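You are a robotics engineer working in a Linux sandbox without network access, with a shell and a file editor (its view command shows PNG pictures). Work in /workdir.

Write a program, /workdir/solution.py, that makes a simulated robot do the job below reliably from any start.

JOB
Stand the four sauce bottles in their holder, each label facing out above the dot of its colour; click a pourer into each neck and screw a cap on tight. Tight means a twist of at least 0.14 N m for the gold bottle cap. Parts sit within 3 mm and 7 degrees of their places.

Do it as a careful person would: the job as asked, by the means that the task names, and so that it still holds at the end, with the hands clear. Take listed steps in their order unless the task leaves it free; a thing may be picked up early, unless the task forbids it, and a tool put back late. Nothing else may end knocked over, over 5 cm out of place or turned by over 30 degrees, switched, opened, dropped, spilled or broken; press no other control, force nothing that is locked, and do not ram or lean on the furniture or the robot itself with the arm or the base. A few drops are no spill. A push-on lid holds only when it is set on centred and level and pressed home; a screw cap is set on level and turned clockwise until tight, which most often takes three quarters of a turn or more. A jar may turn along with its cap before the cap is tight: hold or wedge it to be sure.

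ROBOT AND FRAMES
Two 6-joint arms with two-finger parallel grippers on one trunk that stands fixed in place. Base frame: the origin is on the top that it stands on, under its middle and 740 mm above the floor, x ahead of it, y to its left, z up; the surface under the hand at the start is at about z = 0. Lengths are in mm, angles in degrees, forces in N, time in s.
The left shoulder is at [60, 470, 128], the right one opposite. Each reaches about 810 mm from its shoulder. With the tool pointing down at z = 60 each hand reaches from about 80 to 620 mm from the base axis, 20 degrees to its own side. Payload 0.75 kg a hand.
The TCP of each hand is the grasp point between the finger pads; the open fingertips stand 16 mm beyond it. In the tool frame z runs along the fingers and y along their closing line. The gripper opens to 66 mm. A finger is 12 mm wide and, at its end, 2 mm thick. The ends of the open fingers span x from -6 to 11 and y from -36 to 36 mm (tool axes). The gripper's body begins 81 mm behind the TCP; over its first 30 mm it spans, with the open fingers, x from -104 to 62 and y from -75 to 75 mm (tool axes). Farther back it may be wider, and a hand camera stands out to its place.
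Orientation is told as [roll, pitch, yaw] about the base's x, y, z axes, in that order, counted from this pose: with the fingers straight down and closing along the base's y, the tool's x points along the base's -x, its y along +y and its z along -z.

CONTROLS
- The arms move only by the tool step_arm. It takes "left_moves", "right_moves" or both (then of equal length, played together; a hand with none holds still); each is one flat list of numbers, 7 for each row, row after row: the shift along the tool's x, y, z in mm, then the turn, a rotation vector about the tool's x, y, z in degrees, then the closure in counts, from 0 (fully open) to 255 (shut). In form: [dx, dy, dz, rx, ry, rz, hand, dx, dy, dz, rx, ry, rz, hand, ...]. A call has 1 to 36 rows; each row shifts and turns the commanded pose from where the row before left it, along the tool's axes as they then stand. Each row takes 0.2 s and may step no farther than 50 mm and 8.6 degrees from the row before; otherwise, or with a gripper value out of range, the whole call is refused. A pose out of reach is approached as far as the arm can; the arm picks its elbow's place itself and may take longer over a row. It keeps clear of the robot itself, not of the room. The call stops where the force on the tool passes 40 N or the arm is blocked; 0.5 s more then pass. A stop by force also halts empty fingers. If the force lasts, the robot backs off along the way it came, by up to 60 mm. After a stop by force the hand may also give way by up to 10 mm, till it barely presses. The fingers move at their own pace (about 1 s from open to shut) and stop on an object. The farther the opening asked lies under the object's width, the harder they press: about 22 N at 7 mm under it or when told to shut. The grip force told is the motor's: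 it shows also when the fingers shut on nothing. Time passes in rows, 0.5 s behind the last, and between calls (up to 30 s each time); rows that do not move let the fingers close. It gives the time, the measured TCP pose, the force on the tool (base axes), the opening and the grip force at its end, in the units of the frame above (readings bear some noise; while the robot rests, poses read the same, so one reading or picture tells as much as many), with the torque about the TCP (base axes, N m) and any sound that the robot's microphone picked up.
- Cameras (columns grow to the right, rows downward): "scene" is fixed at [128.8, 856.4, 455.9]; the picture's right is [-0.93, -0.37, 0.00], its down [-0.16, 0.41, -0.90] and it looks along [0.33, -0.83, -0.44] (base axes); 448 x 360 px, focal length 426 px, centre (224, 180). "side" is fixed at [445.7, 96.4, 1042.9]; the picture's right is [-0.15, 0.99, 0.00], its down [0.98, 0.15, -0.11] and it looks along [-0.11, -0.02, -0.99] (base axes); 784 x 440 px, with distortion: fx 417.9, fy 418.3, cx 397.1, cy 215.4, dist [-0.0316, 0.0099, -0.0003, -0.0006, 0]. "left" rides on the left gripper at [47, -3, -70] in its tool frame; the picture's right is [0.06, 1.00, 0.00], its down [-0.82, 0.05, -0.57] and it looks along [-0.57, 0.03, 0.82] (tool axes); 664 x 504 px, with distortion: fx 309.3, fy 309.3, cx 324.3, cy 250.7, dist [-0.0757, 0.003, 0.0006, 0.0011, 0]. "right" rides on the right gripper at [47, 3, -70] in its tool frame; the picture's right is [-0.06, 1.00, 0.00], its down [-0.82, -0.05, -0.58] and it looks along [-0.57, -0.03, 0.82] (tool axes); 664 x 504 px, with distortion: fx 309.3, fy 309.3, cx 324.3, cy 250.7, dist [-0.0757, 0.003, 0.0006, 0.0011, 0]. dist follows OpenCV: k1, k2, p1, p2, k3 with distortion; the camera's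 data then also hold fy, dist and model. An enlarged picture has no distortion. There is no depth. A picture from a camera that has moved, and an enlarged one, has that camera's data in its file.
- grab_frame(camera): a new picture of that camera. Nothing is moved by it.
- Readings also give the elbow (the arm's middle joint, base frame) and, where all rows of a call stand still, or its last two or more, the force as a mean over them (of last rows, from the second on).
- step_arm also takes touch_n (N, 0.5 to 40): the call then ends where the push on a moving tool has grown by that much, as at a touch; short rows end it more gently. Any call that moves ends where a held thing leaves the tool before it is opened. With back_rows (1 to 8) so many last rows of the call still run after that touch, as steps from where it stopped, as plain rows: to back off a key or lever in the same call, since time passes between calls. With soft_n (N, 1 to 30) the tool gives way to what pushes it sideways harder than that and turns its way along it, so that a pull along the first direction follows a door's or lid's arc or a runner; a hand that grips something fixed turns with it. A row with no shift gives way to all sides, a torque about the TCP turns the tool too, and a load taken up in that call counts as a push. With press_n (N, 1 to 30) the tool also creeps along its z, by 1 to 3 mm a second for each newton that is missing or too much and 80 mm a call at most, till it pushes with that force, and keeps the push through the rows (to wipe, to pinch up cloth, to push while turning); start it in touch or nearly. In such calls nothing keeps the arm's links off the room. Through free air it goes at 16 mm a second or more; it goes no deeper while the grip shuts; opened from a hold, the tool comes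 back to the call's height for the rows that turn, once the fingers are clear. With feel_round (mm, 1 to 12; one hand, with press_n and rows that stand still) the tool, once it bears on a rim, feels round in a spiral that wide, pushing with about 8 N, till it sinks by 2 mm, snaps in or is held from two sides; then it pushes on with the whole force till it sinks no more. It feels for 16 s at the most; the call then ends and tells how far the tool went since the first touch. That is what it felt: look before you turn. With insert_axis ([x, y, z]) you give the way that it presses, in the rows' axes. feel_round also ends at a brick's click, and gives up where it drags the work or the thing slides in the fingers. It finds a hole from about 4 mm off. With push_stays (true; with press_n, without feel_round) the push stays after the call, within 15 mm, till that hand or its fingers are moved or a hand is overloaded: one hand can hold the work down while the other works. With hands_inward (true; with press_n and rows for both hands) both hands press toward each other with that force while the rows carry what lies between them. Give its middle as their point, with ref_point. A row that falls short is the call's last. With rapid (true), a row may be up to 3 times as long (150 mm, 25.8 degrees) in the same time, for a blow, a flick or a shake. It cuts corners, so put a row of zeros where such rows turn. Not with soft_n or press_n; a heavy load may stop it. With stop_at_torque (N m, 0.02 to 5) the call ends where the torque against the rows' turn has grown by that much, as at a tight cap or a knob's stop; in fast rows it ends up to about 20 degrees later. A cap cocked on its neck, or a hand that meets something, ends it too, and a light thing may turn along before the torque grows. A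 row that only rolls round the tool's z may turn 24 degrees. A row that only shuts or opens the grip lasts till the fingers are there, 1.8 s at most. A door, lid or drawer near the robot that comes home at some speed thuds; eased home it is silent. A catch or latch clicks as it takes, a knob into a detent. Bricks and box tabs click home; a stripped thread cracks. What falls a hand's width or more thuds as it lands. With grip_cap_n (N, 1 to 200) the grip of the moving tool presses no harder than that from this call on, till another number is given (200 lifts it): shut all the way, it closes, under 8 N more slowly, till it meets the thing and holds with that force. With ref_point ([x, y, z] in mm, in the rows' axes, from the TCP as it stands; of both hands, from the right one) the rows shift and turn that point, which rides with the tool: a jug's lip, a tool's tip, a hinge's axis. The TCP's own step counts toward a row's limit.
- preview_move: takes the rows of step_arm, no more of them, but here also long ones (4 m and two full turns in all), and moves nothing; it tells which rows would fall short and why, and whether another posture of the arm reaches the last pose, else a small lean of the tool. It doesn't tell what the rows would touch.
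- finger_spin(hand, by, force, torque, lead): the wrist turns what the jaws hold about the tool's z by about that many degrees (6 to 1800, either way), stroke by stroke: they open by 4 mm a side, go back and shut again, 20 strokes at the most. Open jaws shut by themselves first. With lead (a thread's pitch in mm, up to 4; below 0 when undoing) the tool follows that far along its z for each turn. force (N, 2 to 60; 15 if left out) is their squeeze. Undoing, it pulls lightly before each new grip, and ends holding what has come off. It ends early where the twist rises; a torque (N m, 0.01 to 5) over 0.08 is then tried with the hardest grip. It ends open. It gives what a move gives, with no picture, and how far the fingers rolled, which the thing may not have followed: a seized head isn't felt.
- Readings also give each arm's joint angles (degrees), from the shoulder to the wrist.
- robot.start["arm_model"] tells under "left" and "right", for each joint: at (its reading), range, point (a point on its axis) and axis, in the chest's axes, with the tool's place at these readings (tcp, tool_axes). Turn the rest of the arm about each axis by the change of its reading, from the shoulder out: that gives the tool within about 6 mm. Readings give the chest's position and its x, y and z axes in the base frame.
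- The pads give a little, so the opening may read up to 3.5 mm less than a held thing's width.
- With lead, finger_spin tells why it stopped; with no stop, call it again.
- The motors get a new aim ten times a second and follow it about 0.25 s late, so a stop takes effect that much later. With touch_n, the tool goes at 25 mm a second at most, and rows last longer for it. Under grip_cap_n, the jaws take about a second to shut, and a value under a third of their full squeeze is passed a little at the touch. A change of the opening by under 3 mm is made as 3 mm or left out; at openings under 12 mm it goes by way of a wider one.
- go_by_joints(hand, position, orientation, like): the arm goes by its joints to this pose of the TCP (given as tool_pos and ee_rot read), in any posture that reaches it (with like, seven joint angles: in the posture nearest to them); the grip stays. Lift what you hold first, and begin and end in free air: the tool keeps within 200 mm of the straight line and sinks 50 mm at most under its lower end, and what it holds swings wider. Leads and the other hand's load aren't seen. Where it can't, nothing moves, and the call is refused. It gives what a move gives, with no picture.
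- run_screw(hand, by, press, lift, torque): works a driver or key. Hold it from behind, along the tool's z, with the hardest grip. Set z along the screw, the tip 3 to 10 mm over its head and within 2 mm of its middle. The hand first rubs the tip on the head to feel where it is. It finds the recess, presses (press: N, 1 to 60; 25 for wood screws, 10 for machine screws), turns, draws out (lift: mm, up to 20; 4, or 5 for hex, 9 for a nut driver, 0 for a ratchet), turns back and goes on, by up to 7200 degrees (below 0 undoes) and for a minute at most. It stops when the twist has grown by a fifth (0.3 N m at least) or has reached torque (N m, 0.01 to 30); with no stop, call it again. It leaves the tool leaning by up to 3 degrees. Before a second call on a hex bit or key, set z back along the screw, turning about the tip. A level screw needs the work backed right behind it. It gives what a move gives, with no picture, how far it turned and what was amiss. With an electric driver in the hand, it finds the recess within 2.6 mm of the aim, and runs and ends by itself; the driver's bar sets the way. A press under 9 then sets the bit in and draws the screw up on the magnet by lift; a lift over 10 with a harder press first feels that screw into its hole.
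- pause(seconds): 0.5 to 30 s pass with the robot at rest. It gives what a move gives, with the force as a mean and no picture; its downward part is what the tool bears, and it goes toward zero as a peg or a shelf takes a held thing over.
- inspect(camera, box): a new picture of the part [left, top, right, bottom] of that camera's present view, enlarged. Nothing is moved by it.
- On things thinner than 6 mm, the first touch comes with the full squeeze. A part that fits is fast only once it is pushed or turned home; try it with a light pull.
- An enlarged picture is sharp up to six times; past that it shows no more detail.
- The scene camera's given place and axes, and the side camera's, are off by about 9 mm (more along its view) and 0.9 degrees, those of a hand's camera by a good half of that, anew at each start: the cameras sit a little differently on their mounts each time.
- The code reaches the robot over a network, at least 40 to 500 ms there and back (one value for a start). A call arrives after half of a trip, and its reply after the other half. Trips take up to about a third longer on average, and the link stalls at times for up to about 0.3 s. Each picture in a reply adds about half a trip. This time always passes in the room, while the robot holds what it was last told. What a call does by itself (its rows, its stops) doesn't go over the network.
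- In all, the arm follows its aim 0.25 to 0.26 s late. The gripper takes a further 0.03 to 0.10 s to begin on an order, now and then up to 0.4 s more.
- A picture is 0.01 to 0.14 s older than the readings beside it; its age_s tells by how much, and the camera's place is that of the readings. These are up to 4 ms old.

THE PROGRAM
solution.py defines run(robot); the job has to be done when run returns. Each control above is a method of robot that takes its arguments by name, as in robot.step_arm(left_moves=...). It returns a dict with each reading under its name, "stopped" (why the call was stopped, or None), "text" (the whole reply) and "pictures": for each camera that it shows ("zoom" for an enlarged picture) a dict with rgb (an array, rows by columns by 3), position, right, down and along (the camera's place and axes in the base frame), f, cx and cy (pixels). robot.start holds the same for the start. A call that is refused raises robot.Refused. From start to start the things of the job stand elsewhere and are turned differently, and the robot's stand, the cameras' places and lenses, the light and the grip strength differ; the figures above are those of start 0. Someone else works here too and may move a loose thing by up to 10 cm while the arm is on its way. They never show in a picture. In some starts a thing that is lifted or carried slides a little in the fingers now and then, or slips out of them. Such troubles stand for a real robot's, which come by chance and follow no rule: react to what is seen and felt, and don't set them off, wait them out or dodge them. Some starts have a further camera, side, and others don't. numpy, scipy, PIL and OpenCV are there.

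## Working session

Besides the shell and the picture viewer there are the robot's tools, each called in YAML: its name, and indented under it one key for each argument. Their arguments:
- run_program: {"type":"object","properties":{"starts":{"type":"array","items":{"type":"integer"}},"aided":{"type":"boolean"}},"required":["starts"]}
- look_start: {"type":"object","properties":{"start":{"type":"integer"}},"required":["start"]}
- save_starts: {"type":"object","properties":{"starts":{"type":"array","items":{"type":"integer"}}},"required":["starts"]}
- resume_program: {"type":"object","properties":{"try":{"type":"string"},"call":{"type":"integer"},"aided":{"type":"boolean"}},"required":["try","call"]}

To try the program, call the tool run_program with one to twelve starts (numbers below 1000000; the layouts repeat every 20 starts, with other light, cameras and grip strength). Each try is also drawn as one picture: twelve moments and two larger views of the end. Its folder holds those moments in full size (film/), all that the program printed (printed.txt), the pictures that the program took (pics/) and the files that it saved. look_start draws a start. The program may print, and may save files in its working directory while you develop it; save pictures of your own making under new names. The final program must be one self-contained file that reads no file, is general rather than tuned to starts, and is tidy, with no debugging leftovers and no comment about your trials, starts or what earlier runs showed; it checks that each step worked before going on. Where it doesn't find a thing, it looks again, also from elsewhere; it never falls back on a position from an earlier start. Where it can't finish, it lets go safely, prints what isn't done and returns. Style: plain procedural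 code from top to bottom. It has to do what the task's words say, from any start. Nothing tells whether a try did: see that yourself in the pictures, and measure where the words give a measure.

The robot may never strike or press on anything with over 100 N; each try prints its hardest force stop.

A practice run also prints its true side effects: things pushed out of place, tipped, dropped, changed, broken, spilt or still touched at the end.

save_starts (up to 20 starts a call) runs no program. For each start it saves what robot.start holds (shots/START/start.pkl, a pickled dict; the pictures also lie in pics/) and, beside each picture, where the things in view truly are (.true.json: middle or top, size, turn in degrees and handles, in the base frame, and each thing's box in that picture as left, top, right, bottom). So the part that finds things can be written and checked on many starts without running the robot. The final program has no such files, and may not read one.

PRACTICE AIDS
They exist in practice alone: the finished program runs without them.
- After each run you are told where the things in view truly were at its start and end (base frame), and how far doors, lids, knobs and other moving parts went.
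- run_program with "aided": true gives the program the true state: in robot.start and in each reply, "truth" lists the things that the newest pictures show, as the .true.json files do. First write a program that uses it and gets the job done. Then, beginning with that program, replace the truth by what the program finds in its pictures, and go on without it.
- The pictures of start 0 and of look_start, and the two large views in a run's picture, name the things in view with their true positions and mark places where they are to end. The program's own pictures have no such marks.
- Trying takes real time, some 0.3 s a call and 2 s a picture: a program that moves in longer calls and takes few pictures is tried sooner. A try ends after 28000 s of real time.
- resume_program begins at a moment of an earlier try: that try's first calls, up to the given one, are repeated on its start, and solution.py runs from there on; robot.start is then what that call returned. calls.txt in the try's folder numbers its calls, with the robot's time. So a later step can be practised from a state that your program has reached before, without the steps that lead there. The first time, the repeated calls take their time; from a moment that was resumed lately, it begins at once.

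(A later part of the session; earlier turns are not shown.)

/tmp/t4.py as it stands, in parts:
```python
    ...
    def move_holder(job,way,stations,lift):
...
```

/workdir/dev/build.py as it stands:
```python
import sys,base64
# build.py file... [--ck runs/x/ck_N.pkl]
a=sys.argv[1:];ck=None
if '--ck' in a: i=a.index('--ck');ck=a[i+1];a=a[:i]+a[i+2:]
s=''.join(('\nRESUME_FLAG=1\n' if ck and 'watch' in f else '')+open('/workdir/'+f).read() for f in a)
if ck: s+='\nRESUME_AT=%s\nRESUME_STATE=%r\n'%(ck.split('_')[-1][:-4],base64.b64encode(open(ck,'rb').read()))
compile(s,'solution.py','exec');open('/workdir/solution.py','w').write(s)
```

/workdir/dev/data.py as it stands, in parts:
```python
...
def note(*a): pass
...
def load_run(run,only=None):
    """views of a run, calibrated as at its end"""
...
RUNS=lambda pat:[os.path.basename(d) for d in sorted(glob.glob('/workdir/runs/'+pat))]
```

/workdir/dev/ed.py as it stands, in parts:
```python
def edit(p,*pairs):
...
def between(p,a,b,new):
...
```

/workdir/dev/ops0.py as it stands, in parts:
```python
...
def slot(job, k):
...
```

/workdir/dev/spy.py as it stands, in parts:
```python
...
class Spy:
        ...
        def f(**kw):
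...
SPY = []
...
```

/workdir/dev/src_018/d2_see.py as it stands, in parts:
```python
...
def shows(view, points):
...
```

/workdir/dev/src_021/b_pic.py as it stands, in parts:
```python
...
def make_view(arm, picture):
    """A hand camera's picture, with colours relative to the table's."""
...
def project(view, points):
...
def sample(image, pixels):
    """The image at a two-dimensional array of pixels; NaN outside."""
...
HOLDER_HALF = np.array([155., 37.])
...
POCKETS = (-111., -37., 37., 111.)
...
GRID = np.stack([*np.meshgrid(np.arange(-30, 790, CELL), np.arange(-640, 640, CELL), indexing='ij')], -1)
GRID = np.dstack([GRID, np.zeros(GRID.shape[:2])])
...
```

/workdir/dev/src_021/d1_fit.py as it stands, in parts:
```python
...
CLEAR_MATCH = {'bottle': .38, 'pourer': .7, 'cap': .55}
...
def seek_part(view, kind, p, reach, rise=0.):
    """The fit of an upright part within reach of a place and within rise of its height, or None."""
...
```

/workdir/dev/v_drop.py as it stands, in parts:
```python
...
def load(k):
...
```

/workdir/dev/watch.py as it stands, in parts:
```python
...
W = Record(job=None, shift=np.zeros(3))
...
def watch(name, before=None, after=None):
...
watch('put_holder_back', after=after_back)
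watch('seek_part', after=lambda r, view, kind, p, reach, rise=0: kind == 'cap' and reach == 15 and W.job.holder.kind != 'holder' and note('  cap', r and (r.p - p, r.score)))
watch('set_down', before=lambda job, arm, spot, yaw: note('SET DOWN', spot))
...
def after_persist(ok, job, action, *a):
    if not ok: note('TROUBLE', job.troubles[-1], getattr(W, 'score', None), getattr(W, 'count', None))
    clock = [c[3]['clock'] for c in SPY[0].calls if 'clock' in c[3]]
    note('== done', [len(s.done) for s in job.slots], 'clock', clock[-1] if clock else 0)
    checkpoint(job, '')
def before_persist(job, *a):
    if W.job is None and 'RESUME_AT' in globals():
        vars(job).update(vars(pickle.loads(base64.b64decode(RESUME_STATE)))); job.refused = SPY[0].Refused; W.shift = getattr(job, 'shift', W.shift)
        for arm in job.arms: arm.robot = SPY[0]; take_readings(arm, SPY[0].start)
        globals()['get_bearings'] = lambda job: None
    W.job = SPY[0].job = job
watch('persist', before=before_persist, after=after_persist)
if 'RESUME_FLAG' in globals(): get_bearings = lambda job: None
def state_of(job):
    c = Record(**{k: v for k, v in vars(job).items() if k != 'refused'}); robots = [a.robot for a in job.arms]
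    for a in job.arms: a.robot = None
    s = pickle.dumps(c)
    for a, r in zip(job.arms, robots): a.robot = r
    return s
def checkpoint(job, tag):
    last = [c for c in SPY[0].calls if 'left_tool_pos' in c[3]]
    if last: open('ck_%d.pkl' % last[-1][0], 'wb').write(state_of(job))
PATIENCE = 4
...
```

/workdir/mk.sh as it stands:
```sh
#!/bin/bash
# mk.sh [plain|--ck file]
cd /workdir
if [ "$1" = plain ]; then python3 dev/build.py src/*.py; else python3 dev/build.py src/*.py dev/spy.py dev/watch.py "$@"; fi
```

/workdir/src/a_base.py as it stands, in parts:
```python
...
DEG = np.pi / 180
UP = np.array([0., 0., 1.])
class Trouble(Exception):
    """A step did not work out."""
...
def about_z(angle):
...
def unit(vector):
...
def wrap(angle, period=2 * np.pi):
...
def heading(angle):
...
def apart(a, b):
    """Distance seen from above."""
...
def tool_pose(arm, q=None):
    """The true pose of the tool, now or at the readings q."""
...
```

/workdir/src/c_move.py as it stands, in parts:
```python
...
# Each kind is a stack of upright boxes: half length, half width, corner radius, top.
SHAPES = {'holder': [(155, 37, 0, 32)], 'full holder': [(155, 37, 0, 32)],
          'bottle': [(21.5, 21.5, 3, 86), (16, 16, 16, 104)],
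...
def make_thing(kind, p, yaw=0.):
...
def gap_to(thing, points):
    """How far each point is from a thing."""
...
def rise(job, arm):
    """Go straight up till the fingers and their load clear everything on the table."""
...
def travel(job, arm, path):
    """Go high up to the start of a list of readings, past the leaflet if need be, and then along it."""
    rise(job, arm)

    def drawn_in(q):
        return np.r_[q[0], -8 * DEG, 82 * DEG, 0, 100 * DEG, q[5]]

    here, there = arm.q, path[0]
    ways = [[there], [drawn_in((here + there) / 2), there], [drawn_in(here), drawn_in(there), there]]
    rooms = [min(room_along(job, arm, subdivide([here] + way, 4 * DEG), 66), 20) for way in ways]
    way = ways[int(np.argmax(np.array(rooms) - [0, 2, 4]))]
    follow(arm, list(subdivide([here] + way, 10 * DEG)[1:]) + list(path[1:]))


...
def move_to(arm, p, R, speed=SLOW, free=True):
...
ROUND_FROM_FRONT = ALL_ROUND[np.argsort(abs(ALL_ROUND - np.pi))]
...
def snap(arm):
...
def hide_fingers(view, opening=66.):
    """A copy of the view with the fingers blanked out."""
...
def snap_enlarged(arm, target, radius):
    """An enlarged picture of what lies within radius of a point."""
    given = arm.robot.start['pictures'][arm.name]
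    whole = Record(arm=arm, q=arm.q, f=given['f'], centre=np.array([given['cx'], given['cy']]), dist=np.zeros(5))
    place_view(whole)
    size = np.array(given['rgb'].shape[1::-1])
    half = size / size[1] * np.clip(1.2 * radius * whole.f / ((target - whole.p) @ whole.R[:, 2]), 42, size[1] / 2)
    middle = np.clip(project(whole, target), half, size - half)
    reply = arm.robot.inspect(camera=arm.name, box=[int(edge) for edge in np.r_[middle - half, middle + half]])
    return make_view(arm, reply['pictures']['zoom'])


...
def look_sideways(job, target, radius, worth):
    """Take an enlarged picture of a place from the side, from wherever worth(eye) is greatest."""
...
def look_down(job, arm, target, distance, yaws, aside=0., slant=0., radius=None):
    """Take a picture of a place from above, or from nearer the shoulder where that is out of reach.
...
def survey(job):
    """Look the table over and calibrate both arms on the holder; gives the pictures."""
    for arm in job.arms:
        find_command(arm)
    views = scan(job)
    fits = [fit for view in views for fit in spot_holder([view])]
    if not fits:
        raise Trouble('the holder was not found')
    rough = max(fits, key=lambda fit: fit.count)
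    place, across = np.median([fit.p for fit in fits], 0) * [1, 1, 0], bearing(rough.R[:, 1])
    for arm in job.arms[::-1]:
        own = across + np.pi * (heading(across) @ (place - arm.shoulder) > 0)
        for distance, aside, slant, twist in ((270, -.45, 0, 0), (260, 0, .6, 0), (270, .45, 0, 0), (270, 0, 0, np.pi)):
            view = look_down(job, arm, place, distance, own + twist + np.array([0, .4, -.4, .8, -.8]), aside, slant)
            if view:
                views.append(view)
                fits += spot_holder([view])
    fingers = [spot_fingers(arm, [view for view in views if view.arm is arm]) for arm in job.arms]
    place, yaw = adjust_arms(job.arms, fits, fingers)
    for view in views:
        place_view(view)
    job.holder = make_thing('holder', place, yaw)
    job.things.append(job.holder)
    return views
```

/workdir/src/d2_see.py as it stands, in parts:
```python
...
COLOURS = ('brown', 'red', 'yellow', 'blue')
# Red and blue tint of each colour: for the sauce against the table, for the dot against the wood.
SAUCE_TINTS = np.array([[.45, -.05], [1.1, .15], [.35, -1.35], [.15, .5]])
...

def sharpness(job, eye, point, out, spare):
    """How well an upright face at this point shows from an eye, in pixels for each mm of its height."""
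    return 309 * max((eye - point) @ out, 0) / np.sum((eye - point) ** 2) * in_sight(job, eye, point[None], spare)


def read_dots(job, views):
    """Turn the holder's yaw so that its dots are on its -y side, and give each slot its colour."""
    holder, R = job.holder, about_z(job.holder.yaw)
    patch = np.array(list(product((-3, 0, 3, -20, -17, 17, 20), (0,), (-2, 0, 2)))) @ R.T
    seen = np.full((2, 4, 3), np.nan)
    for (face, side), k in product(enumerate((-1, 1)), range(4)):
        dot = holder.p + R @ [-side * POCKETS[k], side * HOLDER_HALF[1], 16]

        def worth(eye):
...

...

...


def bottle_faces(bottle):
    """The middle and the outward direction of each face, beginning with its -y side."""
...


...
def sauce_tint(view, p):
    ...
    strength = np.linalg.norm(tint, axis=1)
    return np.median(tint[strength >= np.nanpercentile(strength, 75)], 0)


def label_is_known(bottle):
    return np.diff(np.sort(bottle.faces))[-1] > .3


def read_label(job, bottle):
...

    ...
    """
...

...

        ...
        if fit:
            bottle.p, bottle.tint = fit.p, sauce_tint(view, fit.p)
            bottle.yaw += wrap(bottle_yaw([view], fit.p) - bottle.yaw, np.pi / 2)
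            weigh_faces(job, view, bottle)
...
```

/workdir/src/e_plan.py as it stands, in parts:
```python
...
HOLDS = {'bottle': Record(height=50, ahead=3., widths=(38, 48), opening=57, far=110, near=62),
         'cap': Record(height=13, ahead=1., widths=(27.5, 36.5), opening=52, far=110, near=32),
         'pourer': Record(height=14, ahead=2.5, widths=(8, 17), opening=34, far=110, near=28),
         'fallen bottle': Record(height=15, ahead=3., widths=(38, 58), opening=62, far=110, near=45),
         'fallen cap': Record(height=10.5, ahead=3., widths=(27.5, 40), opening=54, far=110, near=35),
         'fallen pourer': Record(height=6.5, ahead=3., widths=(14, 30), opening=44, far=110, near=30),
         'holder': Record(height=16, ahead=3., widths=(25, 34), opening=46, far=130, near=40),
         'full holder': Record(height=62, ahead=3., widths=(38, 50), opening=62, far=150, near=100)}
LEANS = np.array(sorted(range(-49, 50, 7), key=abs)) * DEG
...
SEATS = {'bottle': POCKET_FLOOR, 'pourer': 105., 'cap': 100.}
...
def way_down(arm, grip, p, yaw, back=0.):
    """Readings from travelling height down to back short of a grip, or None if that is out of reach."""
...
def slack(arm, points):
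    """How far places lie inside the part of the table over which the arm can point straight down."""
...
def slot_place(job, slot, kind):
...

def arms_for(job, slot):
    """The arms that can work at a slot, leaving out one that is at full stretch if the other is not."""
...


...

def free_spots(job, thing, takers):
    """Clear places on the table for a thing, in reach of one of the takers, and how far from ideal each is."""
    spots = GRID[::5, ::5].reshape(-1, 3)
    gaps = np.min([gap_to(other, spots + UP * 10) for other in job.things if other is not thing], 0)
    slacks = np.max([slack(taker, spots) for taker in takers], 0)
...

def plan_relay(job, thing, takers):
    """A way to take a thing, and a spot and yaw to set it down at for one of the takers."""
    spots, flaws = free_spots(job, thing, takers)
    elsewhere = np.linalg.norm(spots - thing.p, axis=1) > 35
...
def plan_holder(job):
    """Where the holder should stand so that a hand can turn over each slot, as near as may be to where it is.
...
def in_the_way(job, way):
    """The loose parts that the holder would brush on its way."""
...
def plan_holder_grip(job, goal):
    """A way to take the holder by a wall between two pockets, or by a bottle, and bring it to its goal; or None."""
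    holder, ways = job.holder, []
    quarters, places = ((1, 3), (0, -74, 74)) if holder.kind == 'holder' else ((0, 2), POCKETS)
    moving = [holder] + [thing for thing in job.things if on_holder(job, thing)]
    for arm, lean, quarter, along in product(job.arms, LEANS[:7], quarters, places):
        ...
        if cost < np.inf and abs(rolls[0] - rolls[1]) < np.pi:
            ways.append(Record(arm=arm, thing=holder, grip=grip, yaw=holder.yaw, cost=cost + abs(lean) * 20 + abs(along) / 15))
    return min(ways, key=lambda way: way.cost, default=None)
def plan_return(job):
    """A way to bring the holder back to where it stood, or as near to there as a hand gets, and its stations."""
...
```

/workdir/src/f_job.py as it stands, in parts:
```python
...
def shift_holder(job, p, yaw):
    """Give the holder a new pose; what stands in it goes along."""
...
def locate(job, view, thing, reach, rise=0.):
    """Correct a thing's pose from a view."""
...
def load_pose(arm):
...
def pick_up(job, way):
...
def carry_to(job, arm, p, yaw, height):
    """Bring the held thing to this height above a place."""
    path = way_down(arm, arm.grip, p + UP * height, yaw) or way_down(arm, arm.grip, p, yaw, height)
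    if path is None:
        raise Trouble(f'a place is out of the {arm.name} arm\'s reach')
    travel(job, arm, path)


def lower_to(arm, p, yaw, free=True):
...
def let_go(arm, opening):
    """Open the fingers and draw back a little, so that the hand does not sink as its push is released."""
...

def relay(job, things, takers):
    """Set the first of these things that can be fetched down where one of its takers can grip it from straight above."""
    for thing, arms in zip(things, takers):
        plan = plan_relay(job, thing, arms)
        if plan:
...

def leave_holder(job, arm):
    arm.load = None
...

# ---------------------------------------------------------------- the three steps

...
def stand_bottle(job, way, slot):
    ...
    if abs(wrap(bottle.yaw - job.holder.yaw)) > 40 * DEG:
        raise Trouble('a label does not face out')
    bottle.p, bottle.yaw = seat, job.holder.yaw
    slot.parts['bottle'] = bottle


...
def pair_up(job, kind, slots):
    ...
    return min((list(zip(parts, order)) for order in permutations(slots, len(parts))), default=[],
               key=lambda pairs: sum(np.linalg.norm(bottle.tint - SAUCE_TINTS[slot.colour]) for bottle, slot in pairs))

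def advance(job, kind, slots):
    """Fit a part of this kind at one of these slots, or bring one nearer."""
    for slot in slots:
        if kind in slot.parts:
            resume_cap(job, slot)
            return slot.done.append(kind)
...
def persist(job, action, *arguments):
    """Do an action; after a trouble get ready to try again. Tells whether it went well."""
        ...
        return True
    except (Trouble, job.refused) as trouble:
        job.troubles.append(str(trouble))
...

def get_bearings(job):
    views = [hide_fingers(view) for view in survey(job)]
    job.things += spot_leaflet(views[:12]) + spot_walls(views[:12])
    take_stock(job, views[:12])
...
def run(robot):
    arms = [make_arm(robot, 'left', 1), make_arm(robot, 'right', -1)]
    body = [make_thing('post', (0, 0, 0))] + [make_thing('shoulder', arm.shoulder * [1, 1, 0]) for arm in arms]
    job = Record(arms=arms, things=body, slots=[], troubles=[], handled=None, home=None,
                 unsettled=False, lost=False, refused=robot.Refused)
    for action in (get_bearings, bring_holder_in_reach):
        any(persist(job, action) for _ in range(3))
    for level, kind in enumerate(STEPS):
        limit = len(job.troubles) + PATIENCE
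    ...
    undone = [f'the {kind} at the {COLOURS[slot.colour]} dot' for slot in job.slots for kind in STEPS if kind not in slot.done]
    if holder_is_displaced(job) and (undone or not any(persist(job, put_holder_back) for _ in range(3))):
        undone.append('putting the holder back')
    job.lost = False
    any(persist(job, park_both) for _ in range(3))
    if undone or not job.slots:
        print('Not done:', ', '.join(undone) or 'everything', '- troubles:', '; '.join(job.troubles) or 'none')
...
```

```bash
cd /workdir && cp -r src dev/src_024 && cat > /tmp/e1.py <<'EOF'
exec(open('/workdir/dev/ed.py').read())
# --- dots
between('src/d2_see.py', "# Red and blue tint of each colour", "def sharpness", '''# For each colour: the sauce's red and blue tint against the table, and the way its dot's red, green and blue differ from the wood's.
SAUCE_TINTS = np.array([[.45, -.05], [1.1, .15], [.35, -1.35], [.15, .5]])
DOT_CONTRASTS = unit(np.array([[-.38, -.42, -.26], [.17, -.58, -.19], [.31, .36, -.41], [-.94, -.41, .49]]))


''')
between('src/d2_see.py', "def read_dots", "def bottle_faces", '''def weigh_dot(job, views, dot, out, look_closer):
    """How much of each colour a dot on the holder's side shows; a closer picture may be added to the views for it."""
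    patch = dot + np.array([np.cross(UP, out) * along + UP * height
                            for along, height in product((-3, 0, 3, -20, -17, 17, 20), (-2, 0, 2))])

    def worth(eye):
        return sharpness(job, eye, dot, out, job.holder)

    def quality(view):
        return worth(view.p) * view.f[0] / 309 * shows(view, patch)

    if look_closer and max(map(quality, views)) < .2:
        views.extend(filter(None, [look_sideways(job, dot, 110, worth)]))
    shown = [np.log(sample(view.rgb, project(view, patch)[None])[0]) for view in views if quality(view) > .12]
    contrasts = [np.median(colours[:9], 0) - np.median(colours[9:], 0) for colours in shown]
    return DOT_CONTRASTS @ np.median(contrasts, 0) if shown else np.zeros(4)


def read_dots(job, views):
    """Turn the holder's yaw so that its dots are on its -y side, and give each slot its colour."""
    holder = job.holder
    for look_closer, yaw in product((False, True), (holder.yaw, holder.yaw + np.pi)):
        out = heading(yaw - np.pi / 2)
        weights = np.array([weigh_dot(job, views, holder.p + heading(yaw) * x + out * HOLDER_HALF[1] + UP * 16, out, look_closer)
                            for x in POCKETS])
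        seen = weights.max(1) > .2
        if len(set(weights[seen].argmax(1))) == seen.sum() >= 4 - look_closer:
            holder.yaw = yaw
            order = max(permutations(range(4)), key=lambda order: weights[range(4), order].sum())
            job.slots = [Record(x=x, colour=colour, parts={}, done=[]) for x, colour in zip(POCKETS, order)]
            return
    raise Trouble('the dots on the holder could not be read')


''')
edit('src/d2_see.py', ('''    return np.median(tint[strength >= np.nanpercentile(strength, 75)], 0)
''','''    return np.median(tint[strength >= np.nanpercentile(strength, 75)], 0)


def tint_misses(bottle):
    """How far a bottle's tint is from that of each colour."""
    return np.linalg.norm(bottle.tint - SAUCE_TINTS, axis=1)
'''),
('''        if fit:
            bottle.p, bottle.tint''','''        if fit and shows(view, fit.p + UP * 45):
            bottle.p, bottle.tint'''))
edit('src/c_move.py', ('''    return make_view(arm, reply['pictures']['zoom'])''','''    return hide_fingers(make_view(arm, reply['pictures']['zoom']))'''),
('''    """Go high up to the start of a list of readings, past the leaflet if need be, and then along it."""
''','''    """Go high up to the start of a list of readings, past the leaflet if need be, and then along it."""
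    if path is None:
        raise Trouble(f'a place is out of the {arm.name} arm\\'s reach')
'''),
("'full holder': [(155","'filled holder': [(155"),
('''    job.holder = make_thing('holder', place, yaw)
    job.things.append(job.holder)
''','''    job.holder = make_thing('holder', place, yaw)
    job.things.append(job.holder)
'''))
edit('src/e_plan.py', ("'full holder': Record","'filled holder': Record"),
('''def free_spots(job, thing, takers):
    """Clear places on the table for a thing, in reach of one of the takers, and how far from ideal each is."""
    spots = GRID[::5, ::5].reshape(-1, 3)
    gaps = np.min([gap_to(other, spots + UP * 10) for other in job.things if other is not thing], 0)''',
'''def free_spots(job, thing, takers, keep_clear=()):
    """Clear places on the table for a thing, in reach of one of the takers, and how far from ideal each is."""
    spots = GRID[::5, ::5].reshape(-1, 3)
    gaps = np.min([gap_to(other, spots + UP * 10) for other in (*job.things, *keep_clear) if other is not thing], 0)'''),
('''def plan_relay(job, thing, takers):
    """A way to take a thing, and a spot and yaw to set it down at for one of the takers."""
    spots, flaws = free_spots(job, thing, takers)''','''def plan_relay(job, thing, takers, keep_clear):
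    """A way to take a thing, and a spot and yaw to set it down at for one of the takers."""
    spots, flaws = free_spots(job, thing, takers, keep_clear)'''),
('''def arms_for(job, slot):''','''def holder_slack(job):
    """How far the least reachable slot lies inside an arm's upright reach."""
    return min(max(slack(arm, slot_place(job, slot, 'cap')) for arm in job.arms) for slot in job.slots)


def arms_for(job, slot):'''),
('''    holder, ways = job.holder, []
    quarters, places = ((1, 3), (0, -74, 74)) if holder.kind == 'holder' else ((0, 2), POCKETS)
''','''    holder, filled, ways = job.holder, [slot.x for slot in job.slots if slot.parts], []
    holder.kind, quarters, places = ('filled holder', (0, 2), filled) if filled else ('holder', (1, 3), (0, -74, 74))
'''),
("Record(arm=arm, thing=holder, grip=grip, yaw=holder.yaw, cost=cost + abs(lean) * 20 + abs(along) / 15))",
 "Record(arm=arm, thing=holder, grip=grip, yaw=holder.yaw, along=along,\n                               cost=cost + abs(lean) * 20 + abs(along) / 15))"))
edit('src/f_job.py', ('''    path = way_down(arm, arm.grip, p + UP * height, yaw) or way_down(arm, arm.grip, p, yaw, height)
    if path is None:
        raise Trouble(f'a place is out of the {arm.name} arm\\'s reach')
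    travel(job, arm, path)
''','''    travel(job, arm, way_down(arm, arm.grip, p + UP * height, yaw) or way_down(arm, arm.grip, p, yaw, height))
'''),
('def relay(job, things, takers):','def relay(job, things, takers, keep_clear=()):'),
('plan = plan_relay(job, thing, arms)','plan = plan_relay(job, thing, arms, keep_clear)'),
('''        raise Trouble('a label does not face out')
''','''        raise Trouble('a label does not face out')
    if tint_misses(bottle).argmin() != slot.colour:
        raise Trouble('a bottle is not of its dot\\'s colour')
'''),
("sum(np.linalg.norm(bottle.tint - SAUCE_TINTS[slot.colour]) for bottle, slot in pairs)","sum(tint_misses(bottle)[slot.colour] for bottle, slot in pairs)"),
('''    """Fit a part of this kind at one of these slots, or bring one nearer."""
''','''    """Fit a part of this kind at one of these slots, or bring one nearer."""
    if holder_slack(job) < 0:
        return bring_holder_in_reach(job)
'''),
("    except (Trouble, job.refused) as trouble:","    except Exception as trouble:"),
('''def get_bearings(job):
''','''def get_bearings(job):
    job.things = [make_thing('post', (0, 0, 0))] + [make_thing('shoulder', arm.shoulder * [1, 1, 0]) for arm in job.arms]
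'''),
('''    body = [make_thing('post', (0, 0, 0))] + [make_thing('shoulder', arm.shoulder * [1, 1, 0]) for arm in arms]
    job = Record(arms=arms, things=body, slots=[], troubles=[], handled=None, home=None,
                 unsettled=False, lost=False, refused=robot.Refused)
    for action in (get_bearings, bring_holder_in_reach):
        any(persist(job, action) for _ in range(3))
''','''    job = Record(arms=arms, things=[], slots=[], troubles=[], handled=None, home=None, unsettled=False, lost=False)
    all(any(persist(job, action) for _ in range(3)) for action in (get_bearings, bring_holder_in_reach))
'''))
between('src/f_job.py','def leave_holder','# ---------------------------------------------------------------- the three steps','''def move_holder(job, way, stations):
    """Carry the empty holder through these stations, or slide a filled one by a bottle.

    The hand then eases off, so as not to leave that bottle wedged in its pocket.
    """
    arm, holder, turned = way.arm, job.holder, stations[-1].yaw - job.holder.yaw
    pick_up(job, way)
    job.home = job.home or make_thing('holder', holder.p, holder.yaw)
    if holder.kind == 'holder':
        for station, height in [(station, 6) for station in [holder] + stations] + [(stations[-1], -1)]:
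            lower_to(arm, station.p + height * UP, station.yaw, free=False)
    else:
        for station in stations:
            start = tool_pose(arm)[0]
            lower_to(arm, station.p, station.yaw, free=False)
        p, R = tool_pose(arm)
        move_to(arm, p + 7 * unit((start - p) * [1, 1, 0]), about_z(np.clip(-turned / 4, -4 * DEG, 4 * DEG)) @ R, free=False)
    arm.load = None
    shift_holder(job, *load_pose(arm))
    let_go(arm, HOLDS[holder.kind].opening)
    rise(job, arm)
    locate(job, hide_fingers(snap(arm), arm.width), holder, 12)


def bring_holder_in_reach(job):
    """Move the holder, if need be, to where a hand can turn over each slot."""
    stations = plan_holder(job)
    if not stations:
        return
    for thing in in_the_way(job, stations):
        relay(job, [thing], [job.arms], stations)
    way = plan_holder_grip(job, stations[-1])
    if way is None:
        raise Trouble('no way was found to move the holder')
    move_holder(job, way, stations)
    if holder_slack(job) < 3:
        raise Trouble('the holder is still out of reach')


def holder_is_displaced(job):
    return job.home is not None and (apart(job.holder.p, job.home.p) > 42 or abs(wrap(job.holder.yaw - job.home.yaw)) > 26 * DEG)


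def put_holder_back(job):
    """Slide the full holder back, and see that the bottle it was slid by stands upright."""
    way, stations = plan_return(job)
    move_holder(job, way, stations)
    if holder_is_displaced(job):
        raise Trouble('the holder is not back')
    place = job.holder.p + heading(job.holder.yaw) * way.along + UP * SEATS['cap']
    view = look_down(job, way.arm, place, 200, ROUND_FROM_FRONT)
    fit = view and seek_part(view, 'cap', place, 4)
    if view and not (fit and fit.score > CLEAR_MATCH['cap'] and apart(fit.p, place) < 5):
        raise Trouble('a bottle leans in its pocket')


''')
edit('dev/watch.py',("kind == 'cap' and reach == 15 and W.job.holder.kind != 'holder'","kind == 'cap' and reach == 4"),
("job.refused = SPY[0].Refused; ",""))
EOF
python3 /tmp/e1.py; cat dev/ed.py; grep -n "full holder" src/*.py dev/*.py; grep -n "def hide_fingers" -A12 src/c_move.py | head -5; cat dev/spy.py
```

```text
def edit(p,*pairs):
    p='/workdir/'+p; s=open(p).read()
    for a,b in pairs:
        assert s.count(a)==1,(p,a,s.count(a))
        s=s.replace(a,b)
    open(p,'w').write(s)
def between(p,a,b,new):
    p='/workdir/'+p; s=open(p).read(); i=s.index(a); j=s.index(b,i+1) if b else len(s)
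    open(p,'w').write(s[:i]+new+s[j:])
src/f_job.py:272:    """Slide the full holder back, and see that the bottle it was slid by stands upright."""
258:def hide_fingers(view, opening=66.):
259-    """A copy of the view with the fingers blanked out."""
260-    p, R = tool_pose(view.arm, view.q)
261-    fingers, rgb = hand_points(opening)[len(HAND_BODY):], view.rgb.copy()
262-    fingers = fingers[(p + fingers @ R.T - view.p) @ view.R[:, 2] > 8]

import pickle, time, traceback, base64
T0 = time.time()
np.set_printoptions(precision=2, suppress=True, linewidth=200)
class Spy:
    def __init__(s, robot, first=0):
        s.r = robot; s.start = robot.start; s.Refused = robot.Refused; s.n = first; s.calls = []; s.truth = robot.start.get('truth'); s.job = None
    def __getattr__(s, name):
        def f(**kw):
            t0 = time.time(); r = getattr(s.r, name)(**kw); s.n += 1; r['wall'] = time.time() - t0
            if r.get('pictures'): s.truth = r.get('truth')
            st = {a.name: (None if a.command is None else a.command.copy(), a.extra_lag.copy()) for a in s.job.arms} if s.job else None
            s.calls.append((s.n, name, kw, {k: v for k, v in r.items() if k not in ('pictures', 'scene', 'side', 'left', 'right')}, st))
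            return r
        return f
SPY = []
def note(*a):
    def fmt(x):
        if isinstance(x, (float, np.floating)): return '%.2f' % x
        if isinstance(x, (list, tuple)): return '[' + ' '.join(fmt(y) for y in x) + ']'
        return str(x)
    open('say.txt', 'a').write('%d ' % (SPY[0].n if SPY else 0) + ' '.join(fmt(x) for x in a) + '\n')
def brief(reply):
    keep = [l for l in reply['text'].split('\n') if not any(l.startswith(k) for k in ('left_', 'right_', 'chest', 'clock', 'truth', 'left joints', 'right joints'))]
    return ' | '.join(keep)[:600]
def state_of(job):
    robots = [a.robot for a in job.arms]; views = job.views
    for a in job.arms: a.robot = None
    job.views = []
    s = pickle.dumps(job)
    for a, r in zip(job.arms, robots): a.robot = r
    job.views = views
    return s
def checkpoint(job, tag):
    SPY[0].pause(seconds=.5)
    open('ck_%d.pkl' % SPY[0].n, 'wb').write(state_of(job)); note('CHECKPOINT', tag)
def dump(job):
    pickle.dump(SPY[0].calls, open('calls.pkl', 'wb')); open('ck_end.pkl', 'wb').write(state_of(job))
    note('real', time.time() - T0, 'cpu', time.process_time())
def begin(robot):
    first = globals().get('RESUME_AT', 0)
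    spy = Spy(robot, first); SPY.append(spy)
    if first:
        job = pickle.loads(base64.b64decode(RESUME_STATE))
        for a in job.arms: a.robot = spy; take_readings(a, spy.start)
    else:
        job = Record(arms=[make_arm(spy, 'left', 1), make_arm(spy, 'right', -1)], views=[], things=[make_thing('post', (0, 0, 0))])
    spy.job = job
    return job
```

```bash
cd /workdir && cat > /tmp/e2.py <<'EOF'
exec(open('/workdir/dev/ed.py').read())
between('src/f_job.py','def put_holder_back','# ---------------------------------------------------------------- the three steps','''def put_holder_back(job):
    """Slide the full holder back, and see that each cap is still straight above its pocket."""
    move_holder(job, *plan_return(job))
    if holder_is_displaced(job):
        raise Trouble('the holder is not back')
    for slot in job.slots:
        place = slot_place(job, slot, 'cap')
        view = look_down(job, arms_for(job, slot)[0], place + 16 * UP, 200, ROUND_FROM_FRONT)
        fit = view and seek_part(view, 'cap', place, 5)
        if view and not (fit and apart(fit.p, place) < 6.5):
            raise Trouble('a bottle leans in its pocket')


''')
edit('src/e_plan.py',("yaw=holder.yaw, along=along,\n                               cost=","yaw=holder.yaw, cost="))
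edit('src/f_job.py',('''    all(any(persist(job, action) for _ in range(3)) for action in (get_bearings, bring_holder_in_reach))
''','''    if insist(job, get_bearings):
        insist(job, bring_holder_in_reach)
'''),
("(undone or not any(persist(job, put_holder_back) for _ in range(3)))","(undone or not insist(job, put_holder_back))"),
("    any(persist(job, park_both) for _ in range(3))\n","    insist(job, park_both)\n"),
('''def get_bearings(job):
''','''def insist(job, action):
    return any(persist(job, action) for _ in range(3))


def get_bearings(job):
'''))
edit('dev/watch.py',("kind == 'cap' and reach == 4","kind == 'cap' and reach == 5 and not rise"),
("    if not ok: note('TROUBLE', job.troubles[-1],","    if not ok: note('TROUBLE', job.troubles[-1],"),
("watch('persist', before=before_persist, after=after_persist)\n","""watch('persist', before=before_persist, after=after_persist)
def guard(name):
    f = globals()[name]
    def g(*a, **k):
        try: return f(*a, **k)
        except Trouble: raise
        except Exception:
            note('ERROR', traceback.format_exc()); raise
    globals()[name] = g
for name in ('advance', 'get_bearings', 'bring_holder_in_reach', 'put_holder_back', 'park_both', 'look_over', 'free_hands'): guard(name)
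"""))
EOF
python3 /tmp/e2.py && cat > /tmp/dots4.py <<'EOF'
exec(open('/workdir/dev/data.py').read())
from collections import Counter
cnt=Counter()
def look_sideways(job,dot,r,worth):
    job.looks+=1
    return job.extra.pop(0) if job.extra else None
for run in RUNS('02[124]_*')+RUNS('018_*'):
    say=open(f'/workdir/runs/{run}/say.txt').read()
    m=re.search(r'(\d+) dots (\S+) \[(.*)\]',say); n=int(m[1]); yaw=float(m[2])*DEG
    s=re.search(r'survey \[(.*?)\] (\S+)',say); 
    job,views=load_run(run,only=range(n+1))
    views=[hide_fingers(v) for v in views]
    first=pickle.load(open(sorted(glob.glob(f'/workdir/runs/{run}/ck_[0-9]*.pkl'),key=lambda f:int(f.split('_')[-1][:-4]))[0],'rb'))
    first.holder.yaw=float(s[2])*DEG; first.looks=0; first.extra=[v for v in views if v.zoom]
    try:
        read_dots(first,[v for v in views if not v.zoom]); r=([s.colour for s in first.slots], abs(wrap(first.holder.yaw-yaw))<.1, first.looks)
    except Trouble as e: r=(str(e),first.looks)
    cnt[str(r)]+=1
    if first.looks: print(run,r)
print(cnt)
EOF
python3 /tmp/dots4.py
```

```text
021_start41 ([0, 1, 2, 3], True, 1)
022_start61 ([0, 1, 2, 3], True, 1)
024_start81 ([0, 1, 2, 3], True, 1)
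018_start19 ([0, 1, 2, 3], True, 2)
Counter({'([0, 1, 2, 3], True, 0)': 44, '([0, 1, 2, 3], True, 1)': 3, '([0, 1, 2, 3], True, 2)': 1})
```

```bash
cd /workdir && ./mk.sh
```

```text
(no output)
```

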